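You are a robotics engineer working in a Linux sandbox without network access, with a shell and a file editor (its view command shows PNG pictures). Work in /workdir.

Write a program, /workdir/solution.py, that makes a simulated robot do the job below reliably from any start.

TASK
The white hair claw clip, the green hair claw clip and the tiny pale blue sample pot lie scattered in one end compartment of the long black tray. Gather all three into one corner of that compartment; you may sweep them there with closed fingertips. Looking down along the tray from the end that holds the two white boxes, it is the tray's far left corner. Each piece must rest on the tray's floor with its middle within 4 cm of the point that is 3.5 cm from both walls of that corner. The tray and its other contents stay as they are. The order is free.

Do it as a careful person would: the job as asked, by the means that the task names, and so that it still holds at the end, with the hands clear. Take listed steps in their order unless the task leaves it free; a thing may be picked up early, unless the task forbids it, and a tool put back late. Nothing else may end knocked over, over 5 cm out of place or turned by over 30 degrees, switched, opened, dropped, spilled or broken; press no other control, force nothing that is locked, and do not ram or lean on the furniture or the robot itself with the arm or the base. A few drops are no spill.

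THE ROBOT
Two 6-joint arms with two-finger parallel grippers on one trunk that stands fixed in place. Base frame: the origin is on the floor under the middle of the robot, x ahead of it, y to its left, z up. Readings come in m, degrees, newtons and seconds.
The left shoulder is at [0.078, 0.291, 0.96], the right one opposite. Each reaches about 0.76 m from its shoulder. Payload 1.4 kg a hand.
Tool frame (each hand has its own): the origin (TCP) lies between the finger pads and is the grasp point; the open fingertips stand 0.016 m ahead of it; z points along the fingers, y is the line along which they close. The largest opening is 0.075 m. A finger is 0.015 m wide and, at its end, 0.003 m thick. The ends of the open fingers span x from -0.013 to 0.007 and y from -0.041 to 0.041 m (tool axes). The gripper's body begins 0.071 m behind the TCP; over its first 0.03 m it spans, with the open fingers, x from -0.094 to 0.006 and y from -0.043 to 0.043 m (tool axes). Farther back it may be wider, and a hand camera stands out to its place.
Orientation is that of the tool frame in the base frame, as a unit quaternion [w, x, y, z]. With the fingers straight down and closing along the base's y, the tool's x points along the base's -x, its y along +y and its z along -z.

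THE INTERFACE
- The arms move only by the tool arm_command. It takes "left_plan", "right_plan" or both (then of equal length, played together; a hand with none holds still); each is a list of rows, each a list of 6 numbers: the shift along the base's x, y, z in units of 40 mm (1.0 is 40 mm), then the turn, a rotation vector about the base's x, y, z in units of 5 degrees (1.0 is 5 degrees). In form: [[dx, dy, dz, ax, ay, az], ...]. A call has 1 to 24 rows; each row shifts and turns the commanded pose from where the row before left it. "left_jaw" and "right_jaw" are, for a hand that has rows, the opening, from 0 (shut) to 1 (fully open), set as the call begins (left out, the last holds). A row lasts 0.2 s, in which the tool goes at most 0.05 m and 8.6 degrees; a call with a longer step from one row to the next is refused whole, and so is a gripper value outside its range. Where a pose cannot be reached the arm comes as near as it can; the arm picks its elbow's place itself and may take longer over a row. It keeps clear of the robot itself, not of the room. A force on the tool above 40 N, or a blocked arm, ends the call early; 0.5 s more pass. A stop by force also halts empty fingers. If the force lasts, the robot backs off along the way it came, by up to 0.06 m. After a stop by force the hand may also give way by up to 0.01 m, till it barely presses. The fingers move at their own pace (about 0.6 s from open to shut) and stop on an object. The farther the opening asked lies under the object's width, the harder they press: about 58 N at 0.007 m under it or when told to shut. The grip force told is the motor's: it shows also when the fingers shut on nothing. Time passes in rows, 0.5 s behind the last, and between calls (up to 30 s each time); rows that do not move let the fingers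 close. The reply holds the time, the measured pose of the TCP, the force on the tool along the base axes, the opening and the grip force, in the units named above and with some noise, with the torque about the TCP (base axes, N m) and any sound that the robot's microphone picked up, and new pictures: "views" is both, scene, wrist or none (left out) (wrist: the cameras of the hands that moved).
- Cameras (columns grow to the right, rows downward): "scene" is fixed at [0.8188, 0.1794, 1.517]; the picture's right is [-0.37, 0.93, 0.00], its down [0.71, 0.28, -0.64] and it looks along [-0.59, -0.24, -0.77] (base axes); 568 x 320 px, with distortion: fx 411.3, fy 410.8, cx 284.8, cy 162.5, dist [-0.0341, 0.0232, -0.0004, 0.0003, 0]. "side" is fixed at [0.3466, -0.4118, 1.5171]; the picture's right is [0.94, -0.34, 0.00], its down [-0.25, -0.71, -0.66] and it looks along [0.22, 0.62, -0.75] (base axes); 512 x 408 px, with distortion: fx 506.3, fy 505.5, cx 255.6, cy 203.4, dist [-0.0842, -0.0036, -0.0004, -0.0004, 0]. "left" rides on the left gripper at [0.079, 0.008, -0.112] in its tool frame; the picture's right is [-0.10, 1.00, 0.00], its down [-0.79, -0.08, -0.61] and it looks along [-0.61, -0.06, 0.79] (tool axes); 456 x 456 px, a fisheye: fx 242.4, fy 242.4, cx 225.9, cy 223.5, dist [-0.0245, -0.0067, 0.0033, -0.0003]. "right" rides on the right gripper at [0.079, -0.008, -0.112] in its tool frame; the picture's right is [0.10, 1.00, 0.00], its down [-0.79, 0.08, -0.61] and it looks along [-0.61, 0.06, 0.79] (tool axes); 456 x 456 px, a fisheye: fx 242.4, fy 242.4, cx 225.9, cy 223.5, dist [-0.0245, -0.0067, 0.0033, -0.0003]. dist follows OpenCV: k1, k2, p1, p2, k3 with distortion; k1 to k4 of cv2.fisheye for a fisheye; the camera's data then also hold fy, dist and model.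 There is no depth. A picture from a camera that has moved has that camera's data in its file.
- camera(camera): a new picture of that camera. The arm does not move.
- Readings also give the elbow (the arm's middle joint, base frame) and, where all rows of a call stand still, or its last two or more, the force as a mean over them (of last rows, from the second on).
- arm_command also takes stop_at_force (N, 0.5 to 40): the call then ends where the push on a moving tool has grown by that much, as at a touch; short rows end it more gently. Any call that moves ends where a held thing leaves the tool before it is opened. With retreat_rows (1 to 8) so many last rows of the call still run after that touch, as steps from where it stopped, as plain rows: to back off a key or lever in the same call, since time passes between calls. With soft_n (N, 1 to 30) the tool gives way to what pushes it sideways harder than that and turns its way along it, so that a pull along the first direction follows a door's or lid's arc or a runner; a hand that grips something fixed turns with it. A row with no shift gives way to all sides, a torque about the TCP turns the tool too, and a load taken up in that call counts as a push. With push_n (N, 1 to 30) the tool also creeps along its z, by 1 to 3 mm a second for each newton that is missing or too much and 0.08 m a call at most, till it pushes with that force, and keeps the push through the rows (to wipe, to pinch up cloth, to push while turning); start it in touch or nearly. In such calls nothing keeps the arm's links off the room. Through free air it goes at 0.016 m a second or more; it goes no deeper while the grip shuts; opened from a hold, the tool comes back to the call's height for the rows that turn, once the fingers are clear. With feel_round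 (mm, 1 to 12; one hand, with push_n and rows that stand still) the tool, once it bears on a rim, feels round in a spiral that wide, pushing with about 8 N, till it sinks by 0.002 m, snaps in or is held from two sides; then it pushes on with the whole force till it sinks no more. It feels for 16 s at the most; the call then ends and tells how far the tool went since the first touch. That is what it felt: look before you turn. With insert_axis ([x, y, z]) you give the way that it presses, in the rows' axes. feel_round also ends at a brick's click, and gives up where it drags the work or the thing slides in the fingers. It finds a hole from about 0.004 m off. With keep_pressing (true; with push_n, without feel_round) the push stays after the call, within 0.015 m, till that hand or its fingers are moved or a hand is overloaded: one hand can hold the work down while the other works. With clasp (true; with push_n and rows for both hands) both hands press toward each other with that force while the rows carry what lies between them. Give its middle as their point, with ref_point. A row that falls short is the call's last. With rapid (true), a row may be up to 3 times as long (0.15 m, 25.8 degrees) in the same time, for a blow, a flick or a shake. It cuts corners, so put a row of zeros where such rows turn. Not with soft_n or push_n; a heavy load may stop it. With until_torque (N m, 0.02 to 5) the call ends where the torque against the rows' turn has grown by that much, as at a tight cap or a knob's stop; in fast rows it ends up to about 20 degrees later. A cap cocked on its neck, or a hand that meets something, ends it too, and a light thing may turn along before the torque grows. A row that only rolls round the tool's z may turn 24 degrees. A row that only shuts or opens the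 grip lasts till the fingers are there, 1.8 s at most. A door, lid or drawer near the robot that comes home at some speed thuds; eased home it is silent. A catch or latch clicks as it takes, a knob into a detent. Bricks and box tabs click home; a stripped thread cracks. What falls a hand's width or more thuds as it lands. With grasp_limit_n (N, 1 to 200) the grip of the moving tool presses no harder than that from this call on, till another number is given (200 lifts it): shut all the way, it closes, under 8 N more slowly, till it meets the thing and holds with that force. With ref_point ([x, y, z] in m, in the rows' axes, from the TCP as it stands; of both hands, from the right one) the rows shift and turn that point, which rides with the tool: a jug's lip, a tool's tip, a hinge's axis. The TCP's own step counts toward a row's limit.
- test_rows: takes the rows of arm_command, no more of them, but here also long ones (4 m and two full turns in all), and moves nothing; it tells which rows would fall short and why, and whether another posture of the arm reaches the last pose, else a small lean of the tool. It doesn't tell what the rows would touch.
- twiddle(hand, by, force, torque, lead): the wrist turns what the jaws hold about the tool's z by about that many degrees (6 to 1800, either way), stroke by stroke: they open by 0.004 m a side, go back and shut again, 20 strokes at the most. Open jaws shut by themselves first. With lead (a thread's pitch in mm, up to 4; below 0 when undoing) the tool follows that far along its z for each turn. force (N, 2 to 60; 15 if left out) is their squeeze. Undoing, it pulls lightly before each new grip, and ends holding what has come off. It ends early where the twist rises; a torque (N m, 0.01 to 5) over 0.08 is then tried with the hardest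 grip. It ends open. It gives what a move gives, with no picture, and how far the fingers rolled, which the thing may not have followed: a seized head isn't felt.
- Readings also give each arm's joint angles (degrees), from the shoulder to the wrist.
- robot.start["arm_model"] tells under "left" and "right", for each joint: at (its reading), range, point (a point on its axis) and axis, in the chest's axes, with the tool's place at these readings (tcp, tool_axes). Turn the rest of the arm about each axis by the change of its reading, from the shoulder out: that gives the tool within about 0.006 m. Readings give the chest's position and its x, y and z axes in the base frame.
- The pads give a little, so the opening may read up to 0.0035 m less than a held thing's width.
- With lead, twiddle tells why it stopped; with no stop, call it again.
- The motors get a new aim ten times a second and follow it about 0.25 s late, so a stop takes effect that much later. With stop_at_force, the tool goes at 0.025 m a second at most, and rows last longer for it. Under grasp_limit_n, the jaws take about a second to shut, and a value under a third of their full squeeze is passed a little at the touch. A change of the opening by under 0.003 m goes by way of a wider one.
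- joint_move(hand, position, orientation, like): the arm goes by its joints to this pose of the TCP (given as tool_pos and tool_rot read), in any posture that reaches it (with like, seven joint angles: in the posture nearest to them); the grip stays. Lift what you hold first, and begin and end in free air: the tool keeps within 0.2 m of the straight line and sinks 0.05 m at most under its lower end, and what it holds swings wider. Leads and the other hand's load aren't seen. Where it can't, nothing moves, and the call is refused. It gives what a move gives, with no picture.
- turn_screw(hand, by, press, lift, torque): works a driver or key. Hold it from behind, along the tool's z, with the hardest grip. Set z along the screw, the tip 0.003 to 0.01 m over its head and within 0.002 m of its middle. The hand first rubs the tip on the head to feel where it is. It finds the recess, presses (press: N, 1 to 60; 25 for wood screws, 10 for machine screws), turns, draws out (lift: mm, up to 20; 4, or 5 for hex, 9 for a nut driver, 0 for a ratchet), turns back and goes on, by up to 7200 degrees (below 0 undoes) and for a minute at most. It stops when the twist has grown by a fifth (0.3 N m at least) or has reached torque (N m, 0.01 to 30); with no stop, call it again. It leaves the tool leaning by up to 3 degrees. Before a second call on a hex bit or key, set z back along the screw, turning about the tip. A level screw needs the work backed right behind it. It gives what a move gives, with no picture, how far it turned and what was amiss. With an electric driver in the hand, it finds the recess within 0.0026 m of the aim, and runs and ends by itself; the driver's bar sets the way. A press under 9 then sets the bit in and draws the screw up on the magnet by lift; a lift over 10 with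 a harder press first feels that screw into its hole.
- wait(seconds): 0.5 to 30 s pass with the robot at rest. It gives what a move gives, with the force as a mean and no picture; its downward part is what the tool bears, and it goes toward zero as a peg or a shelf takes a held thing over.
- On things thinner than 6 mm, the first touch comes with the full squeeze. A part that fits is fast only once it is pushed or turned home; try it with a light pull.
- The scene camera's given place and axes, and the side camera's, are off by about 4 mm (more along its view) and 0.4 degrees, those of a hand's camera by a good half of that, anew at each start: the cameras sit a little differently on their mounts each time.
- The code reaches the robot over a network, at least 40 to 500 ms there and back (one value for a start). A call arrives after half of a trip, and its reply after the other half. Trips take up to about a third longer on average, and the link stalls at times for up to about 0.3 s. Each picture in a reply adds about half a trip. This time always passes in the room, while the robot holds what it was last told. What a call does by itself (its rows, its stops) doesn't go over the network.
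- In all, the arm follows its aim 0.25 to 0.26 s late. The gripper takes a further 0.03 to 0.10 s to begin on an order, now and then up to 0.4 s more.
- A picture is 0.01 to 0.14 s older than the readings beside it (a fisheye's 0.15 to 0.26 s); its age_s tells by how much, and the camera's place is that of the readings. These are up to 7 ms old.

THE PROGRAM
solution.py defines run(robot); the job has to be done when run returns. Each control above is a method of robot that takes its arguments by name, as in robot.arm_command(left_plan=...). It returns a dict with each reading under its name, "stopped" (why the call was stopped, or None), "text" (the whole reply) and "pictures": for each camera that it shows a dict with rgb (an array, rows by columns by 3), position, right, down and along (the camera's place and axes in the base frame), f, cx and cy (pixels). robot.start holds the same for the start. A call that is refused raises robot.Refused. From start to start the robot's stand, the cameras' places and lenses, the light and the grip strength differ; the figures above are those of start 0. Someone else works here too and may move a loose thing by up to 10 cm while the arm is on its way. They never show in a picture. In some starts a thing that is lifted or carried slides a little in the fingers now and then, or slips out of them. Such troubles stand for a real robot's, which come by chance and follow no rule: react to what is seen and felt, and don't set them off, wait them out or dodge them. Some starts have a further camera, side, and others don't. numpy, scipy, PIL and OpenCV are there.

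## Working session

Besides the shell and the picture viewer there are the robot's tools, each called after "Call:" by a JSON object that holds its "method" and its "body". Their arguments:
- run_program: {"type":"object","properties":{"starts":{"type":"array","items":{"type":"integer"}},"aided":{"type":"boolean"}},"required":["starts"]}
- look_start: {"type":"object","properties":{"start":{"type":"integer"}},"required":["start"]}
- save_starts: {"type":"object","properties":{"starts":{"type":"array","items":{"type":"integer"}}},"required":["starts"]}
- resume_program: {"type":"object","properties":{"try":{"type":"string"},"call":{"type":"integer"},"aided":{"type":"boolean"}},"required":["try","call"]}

Start 0 reads:
t: 0.0
left_tool_pos: [0.2875, 0.1681, 1.0082]
left_tool_rot: [0.0, 0.002, 1.0, -0.004]
left_contact_force: [0.0, -0.4, 1.5]
left_moment: [-0.01, 0.01, 0.04]
left_opening: 0.0751
left_grasp_force: 0.0
left_joint angles: [25.7, 6.6, 0.0, 91.2, 82.0, 89.6, 25.6]
left_elbow: [0.105, 0.278, 1.222]
right_tool_pos: [0.2643, -0.0709, 1.0089]
right_tool_rot: [0.005, -0.002, 1.0, 0.004]
right_contact_force: [0.3, -0.8, 0.0]
right_moment: [-0.01, -0.03, 0.02]
right_opening: 0.0751
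right_grasp_force: 0.1
right_joint angles: [42.7, 14.2, 0.0, 81.8, 83.2, 90.1, 42.5]
right_elbow: [0.122, -0.2419, 1.2159]
chest position: [0.0001, 0.0, 0.9599]
chest axes: [[1.0, 0.0, 0.0], [0.0, 1.0, 0.0], [0.0, 0.0, 1.0]]
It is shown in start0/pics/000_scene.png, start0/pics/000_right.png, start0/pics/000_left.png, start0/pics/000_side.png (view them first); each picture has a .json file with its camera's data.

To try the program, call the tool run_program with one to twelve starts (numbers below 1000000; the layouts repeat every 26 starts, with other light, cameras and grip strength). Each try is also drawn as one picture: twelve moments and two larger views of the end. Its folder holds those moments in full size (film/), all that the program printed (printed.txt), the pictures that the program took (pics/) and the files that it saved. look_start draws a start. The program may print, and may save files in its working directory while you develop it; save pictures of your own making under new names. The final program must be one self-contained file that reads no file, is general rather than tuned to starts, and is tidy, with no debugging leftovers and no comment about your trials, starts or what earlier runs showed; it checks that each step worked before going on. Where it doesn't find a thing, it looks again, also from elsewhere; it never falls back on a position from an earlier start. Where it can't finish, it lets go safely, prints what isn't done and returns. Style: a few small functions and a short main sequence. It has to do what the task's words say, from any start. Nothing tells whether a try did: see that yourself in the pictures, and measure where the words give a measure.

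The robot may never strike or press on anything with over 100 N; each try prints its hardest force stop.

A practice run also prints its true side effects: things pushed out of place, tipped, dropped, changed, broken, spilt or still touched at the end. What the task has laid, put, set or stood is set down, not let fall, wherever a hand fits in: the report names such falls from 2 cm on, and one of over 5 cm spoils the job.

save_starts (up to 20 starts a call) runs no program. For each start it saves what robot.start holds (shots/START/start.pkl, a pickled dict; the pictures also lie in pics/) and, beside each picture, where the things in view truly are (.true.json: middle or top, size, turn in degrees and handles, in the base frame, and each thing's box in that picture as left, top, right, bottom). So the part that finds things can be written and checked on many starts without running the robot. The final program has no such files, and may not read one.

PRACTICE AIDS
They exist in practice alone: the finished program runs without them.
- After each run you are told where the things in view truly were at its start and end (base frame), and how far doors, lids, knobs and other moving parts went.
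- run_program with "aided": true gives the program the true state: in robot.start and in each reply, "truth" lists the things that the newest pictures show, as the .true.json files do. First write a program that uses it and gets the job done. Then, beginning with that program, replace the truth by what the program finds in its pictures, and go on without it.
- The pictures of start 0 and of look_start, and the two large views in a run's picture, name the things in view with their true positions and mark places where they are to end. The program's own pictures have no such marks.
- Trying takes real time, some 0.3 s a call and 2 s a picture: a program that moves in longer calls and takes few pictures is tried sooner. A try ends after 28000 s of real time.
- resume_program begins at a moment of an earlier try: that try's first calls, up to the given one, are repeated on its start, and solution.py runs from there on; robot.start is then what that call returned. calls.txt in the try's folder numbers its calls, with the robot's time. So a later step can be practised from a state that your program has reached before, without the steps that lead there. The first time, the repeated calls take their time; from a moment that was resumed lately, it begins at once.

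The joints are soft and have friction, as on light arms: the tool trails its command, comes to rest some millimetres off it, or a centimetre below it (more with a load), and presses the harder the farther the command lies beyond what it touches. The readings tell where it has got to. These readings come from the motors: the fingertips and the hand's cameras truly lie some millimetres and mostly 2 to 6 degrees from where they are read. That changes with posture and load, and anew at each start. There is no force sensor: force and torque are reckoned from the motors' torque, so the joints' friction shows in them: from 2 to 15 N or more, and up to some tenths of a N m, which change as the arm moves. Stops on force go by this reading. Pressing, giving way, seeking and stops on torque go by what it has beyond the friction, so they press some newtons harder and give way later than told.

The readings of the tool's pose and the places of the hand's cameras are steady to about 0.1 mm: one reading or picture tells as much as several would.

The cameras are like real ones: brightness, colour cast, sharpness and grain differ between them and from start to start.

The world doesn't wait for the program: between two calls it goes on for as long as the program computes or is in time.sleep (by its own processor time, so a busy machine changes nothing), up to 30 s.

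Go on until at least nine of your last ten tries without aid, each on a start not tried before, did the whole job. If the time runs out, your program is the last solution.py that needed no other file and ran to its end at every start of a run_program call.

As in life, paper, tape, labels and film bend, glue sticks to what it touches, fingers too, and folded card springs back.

```bash
cd /workdir; ls -laR . | head -60; cat start0/pics/*.json
```

```text
.:
total 16
drwxr-xr-x  4 agent agent 4096 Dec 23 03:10 .
drwxr-xr-x 22 root  root  4096 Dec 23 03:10 ..
drwxr-xr-x  2 agent agent 4096 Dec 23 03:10 pics
drwxr-xr-x  3 agent agent 4096 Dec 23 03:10 start0

./pics:
total 8
drwxr-xr-x 2 agent agent 4096 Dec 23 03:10 .
drwxr-xr-x 4 agent agent 4096 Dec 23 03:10 ..

./start0:
total 12
drwxr-xr-x 3 agent agent 4096 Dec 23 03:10 .
drwxr-xr-x 4 agent agent 4096 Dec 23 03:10 ..
drwxr-xr-x 2 agent agent 4096 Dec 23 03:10 pics

./start0/pics:
total 1216
drwxr-xr-x 2 agent agent   4096 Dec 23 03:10 .
drwxr-xr-x 3 agent agent   4096 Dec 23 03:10 ..
-rw-r--r-- 1 agent agent    276 Jan  1  1970 000_left.json
-rw-r--r-- 1 agent agent 321143 Jan  1  1970 000_left.png
-rw-r--r-- 1 agent agent    275 Jan  1  1970 000_right.json
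-rw-r--r-- 1 agent agent 313304 Jan  1  1970 000_right.png
-rw-r--r-- 1 agent agent    275 Jan  1  1970 000_scene.json
-rw-r--r-- 1 agent agent 274111 Jan  1  1970 000_scene.png
-rw-r--r-- 1 agent agent    278 Jan  1  1970 000_side.json
-rw-r--r-- 1 agent agent 305050 Jan  1  1970 000_side.png
{"position": [0.2079, 0.1769, 1.1195], "right": [0.1002, 0.995, -0.0066], "down": [0.7875, -0.0752, 0.6117], "along": [0.6081, -0.0664, -0.7911], "f": 242.4, "cx": 225.9, "cy": 223.5, "fy": 242.4, "dist": [-0.0245, -0.0067, 0.0033, -0.0003], "model": "fisheye", "age_s": 0.18}{"position": [0.1841, -0.0801, 1.1196], "right": [-0.1005, 0.9949, 0.0074], "down": [0.7814, 0.0744, 0.6196], "along": [0.6159, 0.0681, -0.7849], "f": 242.4, "cx": 225.9, "cy": 223.5, "fy": 242.4, "dist": [-0.0245, -0.0067, 0.0033, -0.0003], "model": "fisheye", "age_s": 0.2}{"position": [0.8188, 0.1794, 1.517], "right": [-0.3698, 0.9291, 0.0], "down": [0.714, 0.2842, -0.6399], "along": [-0.5945, -0.2366, -0.7685], "f": 411.3, "cx": 284.8, "cy": 162.5, "fy": 410.8, "dist": [-0.0341, 0.0232, -0.0004, 0.0003, 0], "model": "radial", "age_s": 0.097}{"position": [0.3466, -0.4118, 1.5171], "right": [0.9422, -0.335, 0.0], "down": [-0.2507, -0.7051, -0.6633], "along": [0.2222, 0.625, -0.7483], "f": 506.3, "cx": 255.6, "cy": 203.4, "fy": 505.5, "dist": [-0.0842, -0.0036, -0.0004, -0.0004, 0], "model": "radial", "age_s": 0.099}
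```

View /workdir/start0/pics/000_scene.png

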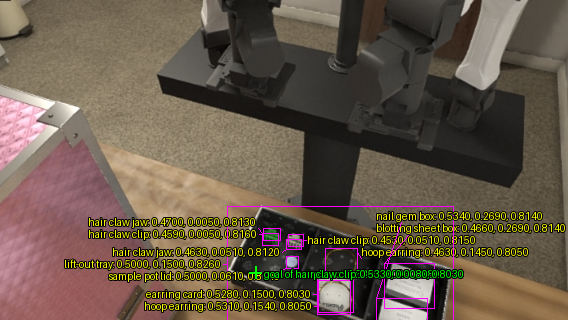

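View /workdir/start0/pics/000_right.png

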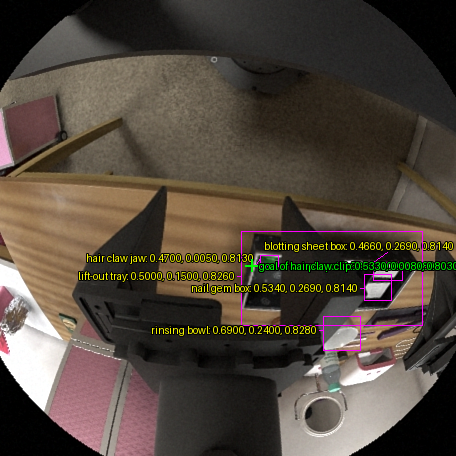

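View /workdir/start0/pics/000_left.png

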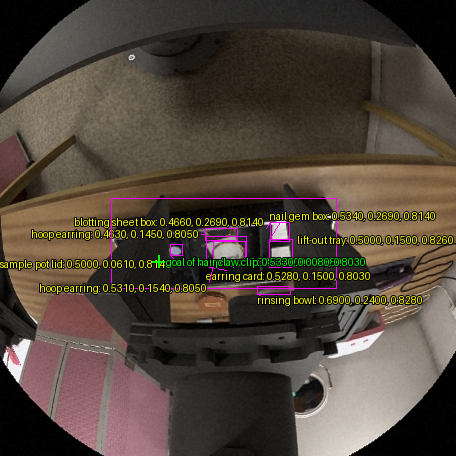

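View /workdir/start0/pics/000_side.png

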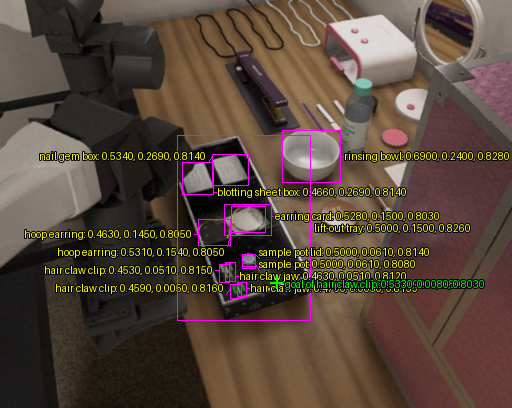

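Call:
{"method": "save_starts", "body": {"starts": [0,1,2,3,4,5,6,7,8,9,10,11,12,13,14,15,16,17,18,19]}}

```text
shots/0: start.pkl, pics/000_scene.true.json, pics/000_right.true.json, pics/000_left.true.json, pics/000_side.true.json
shots/1: start.pkl, pics/000_scene.true.json, pics/000_right.true.json, pics/000_left.true.json, pics/000_side.true.json
shots/2: start.pkl, pics/000_scene.true.json, pics/000_right.true.json, pics/000_left.true.json, pics/000_side.true.json
shots/3: start.pkl, pics/000_scene.true.json, pics/000_right.true.json, pics/000_left.true.json, pics/000_side.true.json
shots/4: start.pkl, pics/000_scene.true.json, pics/000_right.true.json, pics/000_left.true.json, pics/000_side.true.json
shots/5: start.pkl, pics/000_scene.true.json, pics/000_right.true.json, pics/000_left.true.json, pics/000_side.true.json
shots/6: start.pkl, pics/000_scene.true.json, pics/000_right.true.json, pics/000_left.true.json, pics/000_side.true.json
shots/7: start.pkl, pics/000_scene.true.json, pics/000_right.true.json, pics/000_left.true.json, pics/000_side.true.json
shots/8: start.pkl, pics/000_scene.true.json, pics/000_right.true.json, pics/000_left.true.json, pics/000_side.true.json
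shots/9: start.pkl, pics/000_scene.true.json, pics/000_right.true.json, pics/000_left.true.json, pics/000_side.true.json
shots/10: start.pkl, pics/000_scene.true.json, pics/000_right.true.json, pics/000_left.true.json, pics/000_side.true.json
shots/11: start.pkl, pics/000_scene.true.json, pics/000_right.true.json, pics/000_left.true.json, pics/000_side.true.json
shots/12: start.pkl, pics/000_scene.true.json, pics/000_right.true.json, pics/000_left.true.json, pics/000_side.true.json
shots/13: start.pkl, pics/000_scene.true.json, pics/000_right.true.json, pics/000_left.true.json, pics/000_side.true.json
shots/14: start.pkl, pics/000_scene.true.json, pics/000_right.true.json, pics/000_left.true.json, pics/000_side.true.json
shots/15: start.pkl, pics/000_scene.true.json, pics/000_right.true.json, pics/000_left.true.json, pics/000_side.true.json
shots/16: start.pkl, pics/000_scene.true.json, pics/000_right.true.json, pics/000_left.true.json, pics/000_side.true.json
shots/17: start.pkl, pics/000_scene.true.json, pics/000_right.true.json, pics/000_left.true.json, pics/000_side.true.json
shots/18: start.pkl, pics/000_scene.true.json, pics/000_right.true.json, pics/000_left.true.json, pics/000_side.true.json
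shots/19: start.pkl, pics/000_scene.true.json, pics/000_right.true.json, pics/000_left.true.json, pics/000_side.true.json
```

```bash
cd /workdir; ls -R shots | head -40; cat shots/0/pics/*scene.true.json; nproc; python3 -c "import cv2,scipy,numpy,sys;print(cv2.__version__,scipy.__version__,numpy.__version__,sys.version)"; pip list 2>/dev/null
```

```text
shots:
0
1
10
11
12
13
14
15
16
17
18
19
2
3
4
5
6
7
8
9

shots/0:
pics
start.pkl

shots/0/pics:
000_left.json
000_left.png
000_left.true.json
000_right.json
000_right.png
000_right.true.json
000_scene.json
000_scene.png
000_scene.true.json
000_side.json
000_side.png
000_side.true.json

{"time_s": 0.0, "things": [{"name": "sample pot", "centre": [0.5, 0.061, 0.808], "size": [0.022, 0.022, 0.011], "yaw": -90.0, "tilt": 0, "foot_top_z": [0.803, 0.814]}, {"name": "lift-out tray lash compartment", "top": [0.5, 0.031, 0.803], "size": [0.108, 0.134], "yaw": -90.0}, {"name": "hair claw clip", "centre": [0.459, 0.005, 0.816], "size": [0.033, 0.01, 0.025], "yaw": -90.0, "tilt": 0, "foot_top_z": [0.803, 0.828], "box": [263, 228, 280, 240]}, {"name": "hair claw clip", "centre": [0.453, 0.051, 0.815], "size": [0.031, 0.009, 0.024], "yaw": -90.0, "tilt": 0, "foot_top_z": [0.803, 0.827], "box": [288, 234, 303, 246]}, {"name": "hoop earring", "centre": [0.463, 0.145, 0.805], "size": [0.06, 0.06, 0.003], "yaw": -80.0, "tilt": 0, "foot_top_z": [0.803, 0.806], "box": [325, 248, 357, 278]}, {"name": "blotting sheet box", "centre": [0.466, 0.269, 0.814], "size": [0.074, 0.05, 0.022], "yaw": -91.0, "tilt": 0, "foot_top_z": [0.803, 0.825], "box": [384, 263, 434, 308]}, {"name": "lift-out tray", "centre": [0.5, 0.15, 0.826], "size": [0.356, 0.143, 0.052], "yaw": -90.0, "tilt": 0, "foot_top_z": [0.8, 0.852], "box": [227, 206, 453, 326]}, {"name":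 "hair claw jaw", "centre": [0.463, 0.051, 0.812], "moves": "turns", "axis": [0.0, -1.0, 0.0], "pivot": [0.458, 0.051, 0.819], "now": -0.0, "shut_open": [0.0, 50.0], "box": [286, 239, 301, 249]}, {"name": "hair claw jaw", "centre": [0.47, 0.005, 0.813], "moves": "turns", "axis": [0.0, -1.0, 0.0], "pivot": [0.464, 0.005, 0.82], "now": -0.0, "shut_open": [0.0, 50.0], "box": [262, 233, 278, 245]}, {"name": "sample pot lid", "centre": [0.5, 0.061, 0.814], "size": [0.022, 0.022, 0.007], "yaw": -90.0, "tilt": 0, "foot_top_z": [0.811, 0.818], "box": [286, 256, 298, 268]}, {"name": "earring card", "centre": [0.528, 0.15, 0.803], "size": [0.056, 0.066, 0.001], "yaw": -76.0, "tilt": 0, "foot_top_z": [0.803, 0.804], "box": [317, 276, 350, 314]}, {"name": "hoop earring", "centre": [0.531, 0.154, 0.805], "size": [0.062, 0.062, 0.003], "yaw": 180.0, "tilt": 0, "foot_top_z": [0.804, 0.807], "box": [318, 280, 353, 312]}, {"name": "nail gem box", "centre": [0.534, 0.269, 0.814], "size": [0.074, 0.05, 0.022], "yaw": -89.0, "tilt": 0, "foot_top_z": [0.803, 0.825], "box": [376, 298, 427, 326]}, {"name": "rinsing bowl", "centre": [0.69, 0.24, 0.828], "size": [0.112, 0.109, 0.056], "yaw": -90.0, "tilt": 0, "foot_top_z": [0.8, 0.856]}]}2
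4.12.0 1.16.1 2.3.5 3.13.15 (main, Aug  5 2026, 12:25:43) [GCC 15.3.0]
```

Call:
{"method": "save_starts", "body": {"starts": [20,21,22,23,24,25,26,27,28,29,30,31,32,33,34,35,36,37,38,39]}}

```text
shots/20: start.pkl, pics/000_scene.true.json, pics/000_right.true.json, pics/000_left.true.json, pics/000_side.true.json
shots/21: start.pkl, pics/000_scene.true.json, pics/000_right.true.json, pics/000_left.true.json, pics/000_side.true.json
shots/22: start.pkl, pics/000_scene.true.json, pics/000_right.true.json, pics/000_left.true.json, pics/000_side.true.json
shots/23: start.pkl, pics/000_scene.true.json, pics/000_right.true.json, pics/000_left.true.json, pics/000_side.true.json
shots/24: start.pkl, pics/000_scene.true.json, pics/000_right.true.json, pics/000_left.true.json, pics/000_side.true.json
shots/25: start.pkl, pics/000_scene.true.json, pics/000_right.true.json, pics/000_left.true.json, pics/000_side.true.json
shots/26: start.pkl, pics/000_scene.true.json, pics/000_right.true.json, pics/000_left.true.json, pics/000_side.true.json
shots/27: start.pkl, pics/000_scene.true.json, pics/000_right.true.json, pics/000_left.true.json, pics/000_side.true.json
shots/28: start.pkl, pics/000_scene.true.json, pics/000_right.true.json, pics/000_left.true.json, pics/000_side.true.json
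shots/29: start.pkl, pics/000_scene.true.json, pics/000_right.true.json, pics/000_left.true.json, pics/000_side.true.json
shots/30: start.pkl, pics/000_scene.true.json, pics/000_right.true.json, pics/000_left.true.json, pics/000_side.true.json
shots/31: start.pkl, pics/000_scene.true.json, pics/000_right.true.json, pics/000_left.true.json, pics/000_side.true.json
shots/32: start.pkl, pics/000_scene.true.json, pics/000_right.true.json, pics/000_left.true.json, pics/000_side.true.json
shots/33: start.pkl, pics/000_scene.true.json, pics/000_right.true.json, pics/000_left.true.json, pics/000_side.true.json
shots/34: start.pkl, pics/000_scene.true.json, pics/000_right.true.json, pics/000_left.true.json, pics/000_side.true.json
shots/35: start.pkl, pics/000_scene.true.json, pics/000_right.true.json, pics/000_left.true.json, pics/000_side.true.json
shots/36: start.pkl, pics/000_scene.true.json, pics/000_right.true.json, pics/000_left.true.json, pics/000_side.true.json
shots/37: start.pkl, pics/000_scene.true.json, pics/000_right.true.json, pics/000_left.true.json, pics/000_side.true.json
shots/38: start.pkl, pics/000_scene.true.json, pics/000_right.true.json, pics/000_left.true.json, pics/000_side.true.json
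shots/39: start.pkl, pics/000_scene.true.json, pics/000_right.true.json, pics/000_left.true.json, pics/000_side.true.json
```

```bash
cd /workdir; mkdir -p dev; cat > dev/summ.py <<'E'
import json,pickle,glob,os,numpy as np
for s in range(40):
    d=pickle.load(open(f'shots/{s}/start.pkl','rb'))
    if s==0:
        for k,v in d.items():
            if k!='pictures': print(k,v)
        print({k:v for k,v in d['pictures']['left'].items() if k!='rgb'})
    th={}
    for f in glob.glob(f'shots/{s}/pics/*.true.json'):
        for t in json.load(open(f))['things']:
            th[(t['name'],tuple(t.get('centre',t.get('top',[]))))]=t
    print('---',s,list(d['pictures']),d['left_tool_pos'],d['right_tool_pos'],d['chest position'],d['pictures']['scene']['position'])
    for k,t in sorted(th.items()):
        if any(w in k[0] for w in ['tray','clip','pot']) and 'lid' not in k[0]: print('   ',k,t.get('size'),t.get('yaw'),t.get('tilt'))
E
python3 dev/summ.py
```

```text
stopped None
text t: 0.0
left_tool_pos: [0.2875, 0.1681, 1.0082]
left_tool_rot: [0.0, 0.002, 1.0, -0.004]
left_contact_force: [0.0, -0.4, 1.5]
left_moment: [-0.01, 0.01, 0.04]
left_opening: 0.0751
left_grasp_force: 0.0
left_joint angles: [25.7, 6.6, 0.0, 91.2, 82.0, 89.6, 25.6]
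left_elbow: [0.105, 0.278, 1.222]
right_tool_pos: [0.2643, -0.0709, 1.0089]
right_tool_rot: [0.005, -0.002, 1.0, 0.004]
right_contact_force: [0.3, -0.8, 0.0]
right_moment: [-0.01, -0.03, 0.02]
right_opening: 0.0751
right_grasp_force: 0.1
right_joint angles: [42.7, 14.2, 0.0, 81.8, 83.2, 90.1, 42.5]
right_elbow: [0.122, -0.2419, 1.2159]
chest position: [0.0001, 0.0, 0.9599]
chest axes: [[1.0, 0.0, 0.0], [0.0, 1.0, 0.0], [0.0, 0.0, 1.0]]
t 0.0
left_tool_pos [0.2875, 0.1681, 1.0082]
left_tool_rot [0.0, 0.002, 1.0, -0.004]
left_contact_force [0.0, -0.4, 1.5]
left_moment [-0.01, 0.01, 0.04]
left_opening 0.0751
left_grasp_force 0.0
left_joint angles [25.7, 6.6, 0.0, 91.2, 82.0, 89.6, 25.6]
left_elbow [0.105, 0.278, 1.222]
right_tool_pos [0.2643, -0.0709, 1.0089]
right_tool_rot [0.005, -0.002, 1.0, 0.004]
right_contact_force [0.3, -0.8, 0.0]
right_moment [-0.01, -0.03, 0.02]
right_opening 0.0751
right_grasp_force 0.1
right_joint angles [42.7, 14.2, 0.0, 81.8, 83.2, 90.1, 42.5]
right_elbow [0.122, -0.2419, 1.2159]
chest position [0.0001, 0.0, 0.9599]
chest axes [[1.0, 0.0, 0.0], [0.0, 1.0, 0.0], [0.0, 0.0, 1.0]]
arm_model {'left': {'at': [25.75, 6.59, 0.0, 91.22, 82.04, 89.64, 25.59], 'range': [[-148.0, 173.0], [-88.0, 118.0], [0.0, 0.0], [2.0, 175.0], [-88.0, 88.0], [2.0, 178.0], [-118.0, 118.0]], 'point': [[0.06, 0.3, -0.0409], [0.078, 0.2913, 0.0], [0.078, 0.2913, 0.0], [0.1053, 0.2781, 0.2623], [0.3313, 0.1691, 0.2884], [0.367, 0.1519, 0.2145], [0.3314, 0.1688, 0.1791]], 'axis': [[0.0, 0.0, -1.0], [0.4344, 0.9007, 0.0], [0.0, 0.0, 0.0], [0.4344, 0.9007, 0.0], [0.4344, 0.9007, 0.0], [0.9007, -0.4344, 0.0026], [0.0004, 0.0068, 1.0]], 'slides': [False, False, False, False, False, False, False], 'tcp': [0.2874, 0.1681, 0.0481], 'tool_axes': [[-1.0, 0.0027, 0.0003], [0.0026, 1.0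, -0.0068], [-0.0004, -0.0068, -1.0]]}, 'right': {'at': [42.71, 14.22, 0.0, 81.84, 83.21, 90.05, 42.53], 'range': [[-148.0, 173.0], [-88.0, 118.0], [0.0, 0.0], [2.0, 175.0], [-88.0, 88.0], [2.0, 178.0], [-118.0, 118.0]], 'point': [[0.06, -0.3, -0.0409], [0.0747, -0.2864, 0.0], [0.0747, -0.2864, 0.0], [0.1223, -0.2424, 0.2559], [0.306, -0.0729, 0.2897], [0.3357, -0.0455, 0.2162], [0.3071, -0.072, 0.1804]], 'axis': [[0.0, 0.0, 1.0], [-0.6783, 0.7348, 0.0], [0.0, 0.0, 0.0], [-0.6783, 0.7348, 0.0], [-0.6783, 0.7348, 0.0], [-0.7348, -0.6782, -0.0127], [0.0099, 0.0079, -0.9999]], 'slides': [False, False, False, False, False, False, False], 'tcp': [0.2644, -0.0711, 0.049], 'tool_axes': [[-0.9999, -0.0031, -0.0099], [-0.0031, 1.0, 0.0079], [0.0099, 0.0079, -0.9999]]}}
{'position': array([0.2079, 0.1769, 1.1195]), 'right': array([ 0.1002,  0.995 , -0.0066]), 'down': array([ 0.7875, -0.0752,  0.6117]), 'along': array([ 0.6081, -0.0664, -0.7911]), 'f': 242.4, 'cx': 225.9, 'cy': 223.5, 'fy': 242.4, 'dist': array([-0.0245, -0.0067,  0.0033, -0.0003]), 'model': 'fisheye', 'age_s': 0.18}
--- 0 ['scene', 'right', 'left', 'side'] [0.2875, 0.1681, 1.0082] [0.2643, -0.0709, 1.0089] [0.0001, 0.0, 0.9599] [0.8188 0.1794 1.517 ]
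    ('hair claw clip', (0.453, 0.051, 0.815)) [0.031, 0.009, 0.024] -90.0 0
    ('hair claw clip', (0.459, 0.005, 0.816)) [0.033, 0.01, 0.025] -90.0 0
    ('lift-out tray', (0.5, 0.15, 0.826)) [0.356, 0.143, 0.052] -90.0 0
    ('lift-out tray lash compartment', (0.5, 0.031, 0.803)) [0.108, 0.134] -90.0 None
    ('sample pot', (0.5, 0.061, 0.808)) [0.022, 0.022, 0.011] -90.0 0
--- 1 ['scene', 'right', 'left', 'side'] [0.2599, 0.0795, 1.0087] [0.2826, -0.1771, 1.0076] [0.0001, -0.0002, 0.9599] [ 0.9124 -0.1124  1.4469]
    ('hair claw clip', (0.453, -0.049, 0.815)) [0.031, 0.009, 0.024] -90.0 0
    ('hair claw clip', (0.459, -0.095, 0.816)) [0.033, 0.01, 0.025] -90.0 0
    ('lift-out tray', (0.5, 0.05, 0.826)) [0.356, 0.143, 0.052] -90.0 0
    ('lift-out tray lash compartment', (0.5, -0.069, 0.803)) [0.108, 0.134] -90.0 None
--- 2 ['scene', 'right', 'left', 'side'] [0.2626, 0.0714, 1.0088] [0.2911, -0.1611, 1.0282] [-0.0001, -0.0001, 0.9601] [ 0.9248 -0.2045  1.4661]
    ('hair claw clip', (0.503, -0.049, 0.815)) [0.031, 0.009, 0.024] -90.0 0
    ('hair claw clip', (0.509, -0.095, 0.816)) [0.033, 0.01, 0.025] -90.0 0
    ('lift-out tray', (0.55, 0.05, 0.826)) [0.356, 0.143, 0.052] -90.0 0
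    ('lift-out tray lash compartment', (0.55, -0.069, 0.803)) [0.108, 0.134] -90.0 None
    ('sample pot', (0.55, -0.039, 0.808)) [0.022, 0.022, 0.011] -90.0 0
--- 3 ['scene', 'right', 'left', 'side'] [0.3009, 0.1452, 1.0081] [0.2539, -0.0989, 1.008] [-0.0, 0.0001, 0.9601] [ 0.8451 -0.0414  1.5226]
    ('hair claw clip', (0.453, 0.001, 0.815)) [0.031, 0.009, 0.024] -90.0 0
    ('hair claw clip', (0.459, -0.045, 0.816)) [0.033, 0.01, 0.025] -90.0 0
    ('lift-out tray', (0.5, 0.1, 0.826)) [0.356, 0.143, 0.052] -90.0 0
    ('lift-out tray lash compartment', (0.5, -0.019, 0.803)) [0.108, 0.134] -90.0 None
    ('sample pot', (0.5, 0.011, 0.808)) [0.022, 0.022, 0.011] -90.0 0
--- 4 ['scene', 'right', 'left', 'side'] [0.2918, 0.1613, 1.0078] [0.2574, -0.0941, 1.0075] [0.0002, -0.0, 0.96] [0.9417 0.1476 1.3932]
    ('hair claw clip', (0.453, 0.051, 0.815)) [0.031, 0.009, 0.024] -90.0 0
    ('hair claw clip', (0.459, 0.005, 0.816)) [0.033, 0.01, 0.025] -90.0 0
    ('lift-out tray', (0.5, 0.15, 0.826)) [0.356, 0.143, 0.052] -90.0 0
    ('lift-out tray lash compartment', (0.5, 0.031, 0.803)) [0.108, 0.134] -90.0 None
    ('sample pot', (0.5, 0.061, 0.808)) [0.022, 0.022, 0.011] -90.0 0
--- 5 ['scene', 'right', 'left', 'side'] [0.2544, 0.0947, 1.0075] [0.2893, -0.1649, 1.0283] [0.0002, -0.0, 0.9602] [ 0.7764 -0.2361  1.5376]
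    ('hair claw clip', (0.453, -0.049, 0.815)) [0.031, 0.009, 0.024] -90.0 0
    ('hair claw clip', (0.459, -0.095, 0.816)) [0.033, 0.01, 0.025] -90.0 0
    ('lift-out tray', (0.5, 0.05, 0.826)) [0.356, 0.143, 0.052] -90.0 0
    ('lift-out tray lash compartment', (0.5, -0.069, 0.803)) [0.108, 0.134] -90.0 None
--- 6 ['scene', 'right', 'left', 'side'] [0.2648, 0.0709, 1.0085] [0.3031, -0.1413, 1.0082] [-0.0001, 0.0, 0.9601] [ 1.0233 -0.1024  1.3758]
    ('hair claw clip', (0.503, -0.049, 0.815)) [0.031, 0.009, 0.024] -90.0 0
    ('hair claw clip', (0.509, -0.095, 0.816)) [0.033, 0.01, 0.025] -90.0 0
    ('lift-out tray', (0.55, 0.05, 0.826)) [0.356, 0.143, 0.052] -90.0 0
    ('lift-out tray lash compartment', (0.55, -0.069, 0.803)) [0.108, 0.134] -90.0 None
    ('sample pot', (0.55, -0.039, 0.808)) [0.022, 0.022, 0.011] -90.0 0
--- 7 ['scene', 'right', 'left', 'side'] [0.3006, 0.1414, 1.0082] [0.3038, -0.1355, 1.0078] [-0.0001, 0.0001, 0.9601] [0.9518 0.2455 1.3294]
    ('hair claw clip', (0.453, 0.001, 0.815)) [0.031, 0.009, 0.024] -90.0 0
    ('hair claw clip', (0.459, -0.045, 0.816)) [0.033, 0.01, 0.025] -90.0 0
    ('lift-out tray', (0.5, 0.1, 0.826)) [0.356, 0.143, 0.052] -90.0 0
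    ('lift-out tray lash compartment', (0.5, -0.019, 0.803)) [0.108, 0.134] -90.0 None
    ('sample pot', (0.5, 0.011, 0.808)) [0.022, 0.022, 0.011] -90.0 0
--- 8 ['scene', 'right', 'left', 'side'] [0.307, 0.1274, 1.0087] [0.3046, -0.1344, 1.008] [0.0, 0.0001, 0.9599] [0.941  0.1025 1.3843]
    ('hair claw clip', (0.453, 0.051, 0.815)) [0.031, 0.009, 0.024] -90.0 0
    ('hair claw clip', (0.459, 0.005, 0.816)) [0.033, 0.01, 0.025] -90.0 0
    ('lift-out tray', (0.5, 0.15, 0.826)) [0.356, 0.143, 0.052] -90.0 0
    ('lift-out tray lash compartment', (0.5, 0.031, 0.803)) [0.108, 0.134] -90.0 None
    ('sample pot', (0.5, 0.061, 0.808)) [0.022, 0.022, 0.011] -90.0 0
--- 9 ['scene', 'right', 'left', 'side'] [0.2678, 0.0562, 1.0084] [0.3173, -0.2347, 1.008] [-0.0, -0.0, 0.96] [0.8425 0.1313 1.4585]
    ('hair claw clip', (0.453, -0.049, 0.815)) [0.031, 0.009, 0.024] -90.0 0
    ('hair claw clip', (0.459, -0.095, 0.816)) [0.033, 0.01, 0.025] -90.0 0
    ('lift-out tray', (0.5, 0.05, 0.826)) [0.356, 0.143, 0.052] -90.0 0
    ('lift-out tray lash compartment', (0.5, -0.069, 0.803)) [0.108, 0.134] -90.0 None
    ('sample pot', (0.5, -0.039, 0.808)) [0.022, 0.022, 0.011] -90.0 0
--- 10 ['scene', 'right', 'left', 'side'] [0.2653, 0.0603, 1.0091] [0.2964, -0.1513, 1.008] [-0.0, -0.0002, 0.96] [1.0289 0.1128 1.3363]
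    ('hair claw clip', (0.503, -0.049, 0.815)) [0.031, 0.009, 0.024] -90.0 0
    ('hair claw clip', (0.509, -0.095, 0.816)) [0.033, 0.01, 0.025] -90.0 0
    ('lift-out tray', (0.55, 0.05, 0.826)) [0.356, 0.143, 0.052] -90.0 0
    ('lift-out tray lash compartment', (0.55, -0.069, 0.803)) [0.108, 0.134] -90.0 None
    ('sample pot', (0.55, -0.039, 0.808)) [0.022, 0.022, 0.011] -90.0 0
--- 11 ['scene', 'right', 'left', 'side'] [0.2543, 0.096, 1.0085] [0.2528, -0.1051, 1.0308] [0.0002, -0.0001, 0.9601] [ 0.9187 -0.0309  1.4415]
    ('hair claw clip', (0.453, 0.001, 0.815)) [0.031, 0.009, 0.024] -90.0 0
    ('hair claw clip', (0.459, -0.045, 0.816)) [0.033, 0.01, 0.025] -90.0 0
    ('lift-out tray', (0.5, 0.1, 0.826)) [0.356, 0.143, 0.052] -90.0 0
    ('lift-out tray lash compartment', (0.5, -0.019, 0.803)) [0.108, 0.134] -90.0 None
--- 12 ['scene', 'right', 'left', 'side'] [0.2931, 0.1567, 1.0084] [0.2626, -0.0759, 1.0084] [0.0001, -0.0, 0.96] [ 0.4426 -0.5035  1.4267]
    ('hair claw clip', (0.453, 0.051, 0.815)) [0.031, 0.009, 0.024] -90.0 0
    ('hair claw clip', (0.459, 0.005, 0.816)) [0.033, 0.01, 0.025] -90.0 0
    ('lift-out tray', (0.5, 0.15, 0.826)) [0.356, 0.143, 0.052] -90.0 0
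    ('lift-out tray lash compartment', (0.5, 0.031, 0.803)) [0.108, 0.134] -90.0 None
    ('sample pot', (0.5, 0.061, 0.808)) [0.022, 0.022, 0.011] -90.0 0
--- 13 ['scene', 'right', 'left', 'side'] [0.2643, 0.0616, 1.0085] [0.2423, -0.1304, 1.0366] [-0.0, 0.0, 0.9601] [ 0.8639 -0.1291  1.4958]
    ('hair claw clip', (0.453, -0.049, 0.815)) [0.031, 0.009, 0.024] -90.0 0
    ('hair claw clip', (0.459, -0.095, 0.816)) [0.033, 0.01, 0.025] -90.0 0
    ('lift-out tray', (0.5, 0.05, 0.826)) [0.356, 0.143, 0.052] -90.0 0
    ('lift-out tray lash compartment', (0.5, -0.069, 0.803)) [0.108, 0.134] -90.0 None
--- 14 ['scene', 'right', 'left', 'side'] [0.265, 0.07, 1.0083] [0.3205, -0.2308, 1.0082] [0.0, -0.0001, 0.96] [ 0.967  -0.2141  1.415 ]
    ('hair claw clip', (0.503, -0.049, 0.815)) [0.031, 0.009, 0.024] -90.0 0
    ('hair claw clip', (0.509, -0.095, 0.816)) [0.033, 0.01, 0.025] -90.0 0
    ('lift-out tray', (0.55, 0.05, 0.826)) [0.356, 0.143, 0.052] -90.0 0
    ('lift-out tray lash compartment', (0.55, -0.069, 0.803)) [0.108, 0.134] -90.0 None
--- 15 ['scene', 'right', 'left', 'side'] [0.254, 0.0971, 1.0087] [0.3053, -0.1313, 1.0081] [0.0, 0.0, 0.9598] [0.8685 0.048  1.4866]
    ('hair claw clip', (0.453, 0.001, 0.815)) [0.031, 0.009, 0.024] -90.0 0
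    ('hair claw clip', (0.459, -0.045, 0.816)) [0.033, 0.01, 0.025] -90.0 0
    ('lift-out tray', (0.5, 0.1, 0.826)) [0.356, 0.143, 0.052] -90.0 0
    ('lift-out tray lash compartment', (0.5, -0.019, 0.803)) [0.108, 0.134] -90.0 None
    ('sample pot', (0.5, 0.011, 0.808)) [0.022, 0.022, 0.011] -90.0 0
--- 16 ['scene', 'right', 'left', 'side'] [0.2998, 0.1494, 1.0079] [0.2614, -0.0802, 1.0078] [0.0, 0.0001, 0.9601] [0.876  0.1969 1.4569]
    ('hair claw clip', (0.453, 0.051, 0.815)) [0.031, 0.009, 0.024] -90.0 0
    ('hair claw clip', (0.459, 0.005, 0.816)) [0.033, 0.01, 0.025] -90.0 0
    ('lift-out tray', (0.5, 0.15, 0.826)) [0.356, 0.143, 0.052] -90.0 0
    ('lift-out tray lash compartment', (0.5, 0.031, 0.803)) [0.108, 0.134] -90.0 None
    ('sample pot', (0.5, 0.061, 0.808)) [0.022, 0.022, 0.011] -90.0 0
--- 17 ['scene', 'right', 'left', 'side'] [0.2654, 0.064, 1.0082] [0.2958, -0.1582, 1.0115] [-0.0001, 0.0, 0.9597] [ 0.8954 -0.0354  1.4692]
    ('hair claw clip', (0.453, -0.049, 0.815)) [0.031, 0.009, 0.024] -90.0 0
    ('hair claw clip', (0.459, -0.095, 0.816)) [0.033, 0.01, 0.025] -90.0 0
    ('lift-out tray', (0.5, 0.05, 0.826)) [0.356, 0.143, 0.052] -90.0 0
    ('lift-out tray lash compartment', (0.5, -0.069, 0.803)) [0.108, 0.134] -90.0 None
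    ('sample pot', (0.5, -0.039, 0.808)) [0.022, 0.022, 0.011] -90.0 0
--- 18 ['scene', 'right', 'left', 'side'] [0.2597, 0.0877, 1.0081] [0.2794, -0.1828, 1.0079] [-0.0002, 0.0001, 0.9603] [0.9384 0.007  1.4737]
    ('hair claw clip', (0.503, -0.049, 0.815)) [0.031, 0.009, 0.024] -90.0 0
    ('hair claw clip', (0.509, -0.095, 0.816)) [0.033, 0.01, 0.025] -90.0 0
    ('lift-out tray', (0.55, 0.05, 0.826)) [0.356, 0.143, 0.052] -90.0 0
    ('lift-out tray lash compartment', (0.55, -0.069, 0.803)) [0.108, 0.134] -90.0 None
    ('sample pot', (0.55, -0.039, 0.808)) [0.022, 0.022, 0.011] -90.0 0
--- 19 ['scene', 'right', 'left', 'side'] [0.3061, 0.1301, 1.0086] [0.3084, -0.1275, 1.0079] [-0.0001, -0.0001, 0.9601] [ 0.8264 -0.0203  1.5328]
    ('hair claw clip', (0.453, 0.001, 0.815)) [0.031, 0.009, 0.024] -90.0 0
    ('hair claw clip', (0.459, -0.045, 0.816)) [0.033, 0.01, 0.025] -90.0 0
    ('lift-out tray', (0.5, 0.1, 0.826)) [0.356, 0.143, 0.052] -90.0 0
    ('lift-out tray lash compartment', (0.5, -0.019, 0.803)) [0.108, 0.134] -90.0 None
--- 20 ['scene', 'right', 'left', 'side'] [0.3102, 0.1247, 1.0088] [0.3049, -0.1395, 1.0083] [0.0002, -0.0, 0.9601] [ 0.9294 -0.0598  1.4244]
    ('hair claw clip', (0.453, 0.001, 0.815)) [0.031, 0.009, 0.024] -90.0 0
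    ('hair claw clip', (0.459, -0.045, 0.816)) [0.033, 0.01, 0.025] -90.0 0
    ('lift-out tray', (0.5, 0.1, 0.826)) [0.356, 0.143, 0.052] -90.0 0
    ('lift-out tray lash compartment', (0.5, -0.019, 0.803)) [0.108, 0.134] -90.0 None
    ('sample pot', (0.5, 0.011, 0.808)) [0.022, 0.022, 0.011] -90.0 0
--- 21 ['scene', 'right', 'left', 'side'] [0.3092, 0.1262, 1.0079] [0.3029, -0.1379, 1.0083] [0.0001, -0.0001, 0.9601] [ 0.8545 -0.0101  1.5041]
    ('hair claw clip', (0.453, 0.001, 0.815)) [0.031, 0.009, 0.024] -90.0 0
    ('hair claw clip', (0.459, -0.045, 0.816)) [0.033, 0.01, 0.025] -90.0 0
    ('lift-out tray', (0.5, 0.1, 0.826)) [0.356, 0.143, 0.052] -90.0 0
    ('lift-out tray lash compartment', (0.5, -0.019, 0.803)) [0.108, 0.134] -90.0 None
    ('sample pot', (0.5, 0.011, 0.808)) [0.022, 0.022, 0.011] -90.0 0
--- 22 ['scene', 'right', 'left', 'side'] [0.3013, 0.1404, 1.0082] [0.2558, -0.0967, 1.0074] [-0.0001, -0.0001, 0.9601] [0.9039 0.17   1.4497]
    ('hair claw clip', (0.453, 0.001, 0.815)) [0.031, 0.009, 0.024] -90.0 0
    ('hair claw clip', (0.459, -0.045, 0.816)) [0.033, 0.01, 0.025] -90.0 0
    ('lift-out tray', (0.5, 0.1, 0.826)) [0.356, 0.143, 0.052] -90.0 0
    ('lift-out tray lash compartment', (0.5, -0.019, 0.803)) [0.108, 0.134] -90.0 None
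    ('sample pot', (0.5, 0.011, 0.808)) [0.022, 0.022, 0.011] -90.0 0
--- 23 ['scene', 'right', 'left', 'side'] [0.2615, 0.079, 1.0087] [0.3093, -0.1291, 1.0084] [0.0, -0.0001, 0.9602] [ 0.642  -0.4017  1.5121]
    ('hair claw clip', (0.453, 0.001, 0.815)) [0.031, 0.009, 0.024] -90.0 0
    ('hair claw clip', (0.459, -0.045, 0.816)) [0.033, 0.01, 0.025] -90.0 0
    ('lift-out tray', (0.5, 0.1, 0.826)) [0.356, 0.143, 0.052] -90.0 0
    ('lift-out tray lash compartment', (0.5, -0.019, 0.803)) [0.108, 0.134] -90.0 None
--- 24 ['scene', 'right', 'left', 'side'] [0.2554, 0.0945, 1.008] [0.2885, -0.1697, 1.0078] [-0.0, -0.0, 0.96] [ 9.4660e-01 -9.0000e-04  1.3938e+00]
    ('hair claw clip', (0.453, 0.001, 0.815)) [0.031, 0.009, 0.024] -90.0 0
    ('hair claw clip', (0.459, -0.045, 0.816)) [0.033, 0.01, 0.025] -90.0 0
    ('lift-out tray', (0.5, 0.1, 0.826)) [0.356, 0.143, 0.052] -90.0 0
    ('lift-out tray lash compartment', (0.5, -0.019, 0.803)) [0.108, 0.134] -90.0 None
    ('sample pot', (0.5, 0.011, 0.808)) [0.022, 0.022, 0.011] -90.0 0
--- 25 ['scene', 'right', 'left', 'side'] [0.2604, 0.0815, 1.0087] [0.2536, -0.1026, 1.0077] [0.0, 0.0001, 0.9601] [0.8417 0.4087 1.3241]
    ('hair claw clip', (0.453, 0.001, 0.815)) [0.031, 0.009, 0.024] -90.0 0
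    ('hair claw clip', (0.459, -0.045, 0.816)) [0.033, 0.01, 0.025] -90.0 0
    ('lift-out tray', (0.5, 0.1, 0.826)) [0.356, 0.143, 0.052] -90.0 0
    ('lift-out tray lash compartment', (0.5, -0.019, 0.803)) [0.108, 0.134] -90.0 None
    ('sample pot', (0.5, 0.011, 0.808)) [0.022, 0.022, 0.011] -90.0 0
--- 26 ['scene', 'right', 'left', 'side'] [0.2836, 0.1771, 1.0074] [0.2623, -0.0733, 1.0088] [-0.0, -0.0001, 0.96] [ 0.9159 -0.0048  1.4418]
    ('hair claw clip', (0.453, 0.051, 0.815)) [0.031, 0.009, 0.024] -90.0 0
    ('hair claw clip', (0.459, 0.005, 0.816)) [0.033, 0.01, 0.025] -90.0 0
    ('lift-out tray', (0.5, 0.15, 0.826)) [0.356, 0.143, 0.052] -90.0 0
    ('lift-out tray lash compartment', (0.5, 0.031, 0.803)) [0.108, 0.134] -90.0 None
    ('sample pot', (0.5, 0.061, 0.808)) [0.022, 0.022, 0.011] -90.0 0
--- 27 ['scene', 'right', 'left', 'side'] [0.2557, 0.0976, 1.008] [0.234, -0.1384, 1.0341] [0.0, -0.0001, 0.96] [ 0.7944 -0.1943  1.5412]
    ('hair claw clip', (0.453, -0.049, 0.815)) [0.031, 0.009, 0.024] -90.0 0
    ('hair claw clip', (0.459, -0.095, 0.816)) [0.033, 0.01, 0.025] -90.0 0
    ('lift-out tray', (0.5, 0.05, 0.826)) [0.356, 0.143, 0.052] -90.0 0
    ('lift-out tray lash compartment', (0.5, -0.069, 0.803)) [0.108, 0.134] -90.0 None
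--- 28 ['scene', 'right', 'left', 'side'] [0.2588, 0.0926, 1.0081] [0.3229, -0.2263, 1.0079] [0.0001, -0.0, 0.96] [8.9120e-01 9.0000e-04 1.5108e+00]
    ('hair claw clip', (0.503, -0.049, 0.815)) [0.031, 0.009, 0.024] -90.0 0
    ('hair claw clip', (0.509, -0.095, 0.816)) [0.033, 0.01, 0.025] -90.0 0
    ('lift-out tray', (0.55, 0.05, 0.826)) [0.356, 0.143, 0.052] -90.0 0
    ('lift-out tray lash compartment', (0.55, -0.069, 0.803)) [0.108, 0.134] -90.0 None
--- 29 ['scene', 'right', 'left', 'side'] [0.2999, 0.1472, 1.008] [0.2989, -0.1454, 1.0076] [-0.0002, 0.0001, 0.9601] [ 0.9387 -0.0801  1.413 ]
    ('hair claw clip', (0.453, 0.001, 0.815)) [0.031, 0.009, 0.024] -90.0 0
    ('hair claw clip', (0.459, -0.045, 0.816)) [0.033, 0.01, 0.025] -90.0 0
    ('lift-out tray', (0.5, 0.1, 0.826)) [0.356, 0.143, 0.052] -90.0 0
    ('lift-out tray lash compartment', (0.5, -0.019, 0.803)) [0.108, 0.134] -90.0 None
    ('sample pot', (0.5, 0.011, 0.808)) [0.022, 0.022, 0.011] -90.0 0
--- 30 ['scene', 'right', 'left', 'side'] [0.2848, 0.1721, 1.0079] [0.3018, -0.1417, 1.0079] [-0.0, 0.0, 0.9601] [0.918  0.1957 1.3949]
    ('hair claw clip', (0.453, 0.051, 0.815)) [0.031, 0.009, 0.024] -90.0 0
    ('hair claw clip', (0.459, 0.005, 0.816)) [0.033, 0.01, 0.025] -90.0 0
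    ('lift-out tray', (0.5, 0.15, 0.826)) [0.356, 0.143, 0.052] -90.0 0
    ('lift-out tray lash compartment', (0.5, 0.031, 0.803)) [0.108, 0.134] -90.0 None
    ('sample pot', (0.5, 0.061, 0.808)) [0.022, 0.022, 0.011] -90.0 0
--- 31 ['scene', 'right', 'left', 'side'] [0.2563, 0.091, 1.008] [0.3235, -0.2255, 1.0082] [0.0001, -0.0, 0.9601] [ 0.8047 -0.195   1.5275]
    ('hair claw clip', (0.453, -0.049, 0.815)) [0.031, 0.009, 0.024] -90.0 0
    ('hair claw clip', (0.459, -0.095, 0.816)) [0.033, 0.01, 0.025] -90.0 0
    ('lift-out tray', (0.5, 0.05, 0.826)) [0.356, 0.143, 0.052] -90.0 0
    ('lift-out tray lash compartment', (0.5, -0.069, 0.803)) [0.108, 0.134] -90.0 None
--- 32 ['scene', 'right', 'left', 'side'] [0.2642, 0.0718, 1.0083] [0.2969, -0.1496, 1.0297] [0.0002, 0.0, 0.9601] [0.9207 0.3353 1.3426]
    ('hair claw clip', (0.503, -0.049, 0.815)) [0.031, 0.009, 0.024] -90.0 0
    ('hair claw clip', (0.509, -0.095, 0.816)) [0.033, 0.01, 0.025] -90.0 0
    ('lift-out tray', (0.55, 0.05, 0.826)) [0.356, 0.143, 0.052] -90.0 0
    ('lift-out tray lash compartment', (0.55, -0.069, 0.803)) [0.108, 0.134] -90.0 None
    ('sample pot', (0.55, -0.039, 0.808)) [0.022, 0.022, 0.011] -90.0 0
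--- 33 ['scene', 'right', 'left', 'side'] [0.3039, 0.1363, 1.0084] [0.2862, -0.173, 1.0076] [0.0, 0.0001, 0.96] [0.7226 0.3349 1.4847]
    ('hair claw clip', (0.453, 0.001, 0.815)) [0.031, 0.009, 0.024] -90.0 0
    ('hair claw clip', (0.459, -0.045, 0.816)) [0.033, 0.01, 0.025] -90.0 0
    ('lift-out tray', (0.5, 0.1, 0.826)) [0.356, 0.143, 0.052] -90.0 0
    ('lift-out tray lash compartment', (0.5, -0.019, 0.803)) [0.108, 0.134] -90.0 None
    ('sample pot', (0.5, 0.011, 0.808)) [0.022, 0.022, 0.011] -90.0 0
--- 34 ['scene', 'right', 'left', 'side'] [0.2517, 0.1051, 1.0089] [0.2562, -0.0926, 1.0085] [0.0002, -0.0, 0.96] [0.9719 0.0119 1.3567]
    ('hair claw clip', (0.453, 0.051, 0.815)) [0.031, 0.009, 0.024] -90.0 0
    ('hair claw clip', (0.459, 0.005, 0.816)) [0.033, 0.01, 0.025] -90.0 0
    ('lift-out tray', (0.5, 0.15, 0.826)) [0.356, 0.143, 0.052] -90.0 0
    ('lift-out tray lash compartment', (0.5, 0.031, 0.803)) [0.108, 0.134] -90.0 None
    ('sample pot', (0.5, 0.061, 0.808)) [0.022, 0.022, 0.011] -90.0 0
--- 35 ['scene', 'right', 'left', 'side'] [0.2682, 0.0544, 1.0085] [0.3208, -0.2296, 1.008] [0.0001, 0.0002, 0.9601] [ 0.9592 -0.0922  1.3787]
    ('hair claw clip', (0.453, -0.049, 0.815)) [0.031, 0.009, 0.024] -90.0 0
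    ('hair claw clip', (0.459, -0.095, 0.816)) [0.033, 0.01, 0.025] -90.0 0
    ('lift-out tray', (0.5, 0.05, 0.826)) [0.356, 0.143, 0.052] -90.0 0
    ('lift-out tray lash compartment', (0.5, -0.069, 0.803)) [0.108, 0.134] -90.0 None
    ('sample pot', (0.5, -0.039, 0.808)) [0.022, 0.022, 0.011] -90.0 0
--- 36 ['scene', 'right', 'left', 'side'] [0.2648, 0.071, 1.0085] [0.3044, -0.1461, 1.0113] [-0.0, 0.0001, 0.96] [0.9839 0.2462 1.3362]
    ('hair claw clip', (0.503, -0.049, 0.815)) [0.031, 0.009, 0.024] -90.0 0
    ('hair claw clip', (0.509, -0.095, 0.816)) [0.033, 0.01, 0.025] -90.0 0
    ('lift-out tray', (0.55, 0.05, 0.826)) [0.356, 0.143, 0.052] -90.0 0
    ('lift-out tray lash compartment', (0.55, -0.069, 0.803)) [0.108, 0.134] -90.0 None
    ('sample pot', (0.55, -0.039, 0.808)) [0.022, 0.022, 0.011] -90.0 0
--- 37 ['scene', 'right', 'left', 'side'] [0.2541, 0.0952, 1.0088] [0.3043, -0.1338, 1.0082] [0.0001, -0.0001, 0.9599] [0.8584 0.2082 1.4479]
    ('hair claw clip', (0.453, 0.001, 0.815)) [0.031, 0.009, 0.024] -90.0 0
    ('hair claw clip', (0.459, -0.045, 0.816)) [0.033, 0.01, 0.025] -90.0 0
    ('lift-out tray', (0.5, 0.1, 0.826)) [0.356, 0.143, 0.052] -90.0 0
    ('lift-out tray lash compartment', (0.5, -0.019, 0.803)) [0.108, 0.134] -90.0 None
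    ('sample pot', (0.5, 0.011, 0.808)) [0.022, 0.022, 0.011] -90.0 0
--- 38 ['scene', 'right', 'left', 'side'] [0.2904, 0.1649, 1.0082] [0.2569, -0.0914, 1.0295] [-0.0001, -0.0001, 0.9601] [0.8672 0.0469 1.4903]
    ('hair claw clip', (0.453, 0.051, 0.815)) [0.031, 0.009, 0.024] -90.0 0
    ('hair claw clip', (0.459, 0.005, 0.816)) [0.033, 0.01, 0.025] -90.0 0
    ('lift-out tray', (0.5, 0.15, 0.826)) [0.356, 0.143, 0.052] -90.0 0
    ('lift-out tray lash compartment', (0.5, 0.031, 0.803)) [0.108, 0.134] -90.0 None
--- 39 ['scene', 'right', 'left', 'side'] [0.2579, 0.0932, 1.0078] [0.283, -0.177, 1.0082] [0.0001, -0.0002, 0.96] [0.8401 0.2137 1.456 ]
    ('hair claw clip', (0.453, -0.049, 0.815)) [0.031, 0.009, 0.024] -90.0 0
    ('hair claw clip', (0.459, -0.095, 0.816)) [0.033, 0.01, 0.025] -90.0 0
    ('lift-out tray', (0.5, 0.05, 0.826)) [0.356, 0.143, 0.052] -90.0 0
    ('lift-out tray lash compartment', (0.5, -0.069, 0.803)) [0.108, 0.134] -90.0 None
    ('sample pot', (0.5, -0.039, 0.808)) [0.022, 0.022, 0.011] -90.0 0
```

```bash
cd /workdir; cat > dev/mont.py <<'E'
import sys,cv2,numpy as np
def mont(files,out,cols,scale=1.0):
    ims=[cv2.imread(f) for f in files]
    h=max(i.shape[0] for i in ims);w=max(i.shape[1] for i in ims)
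    rows=(len(ims)+cols-1)//cols
    M=np.zeros((rows*h,cols*w,3),np.uint8)
    for k,i in enumerate(ims):
        M[k//cols*h:k//cols*h+i.shape[0],k%cols*w:k%cols*w+i.shape[1]]=i
    cv2.imwrite(out,cv2.resize(M,None,fx=scale,fy=scale,interpolation=cv2.INTER_CUBIC if scale>1 else cv2.INTER_AREA))
if __name__=='__main__':
    mont(sys.argv[4:],sys.argv[1],int(sys.argv[2]),float(sys.argv[3]))
E
python3 dev/mont.py pics/m_scene.png 3 1 shots/{0,1,2,3,4,5,6,7,12,23,25,33}/pics/000_scene.png
python3 dev/mont.py pics/m_side.png 4 1 shots/{0,1,2,3,4,5,6,7,12,23,25,33}/pics/000_side.png
python3 dev/mont.py pics/m_r.png 4 1 shots/{0,1,2,3}/pics/000_right.png shots/{0,1,2,3}/pics/000_left.png
```

```text
(no output)
```

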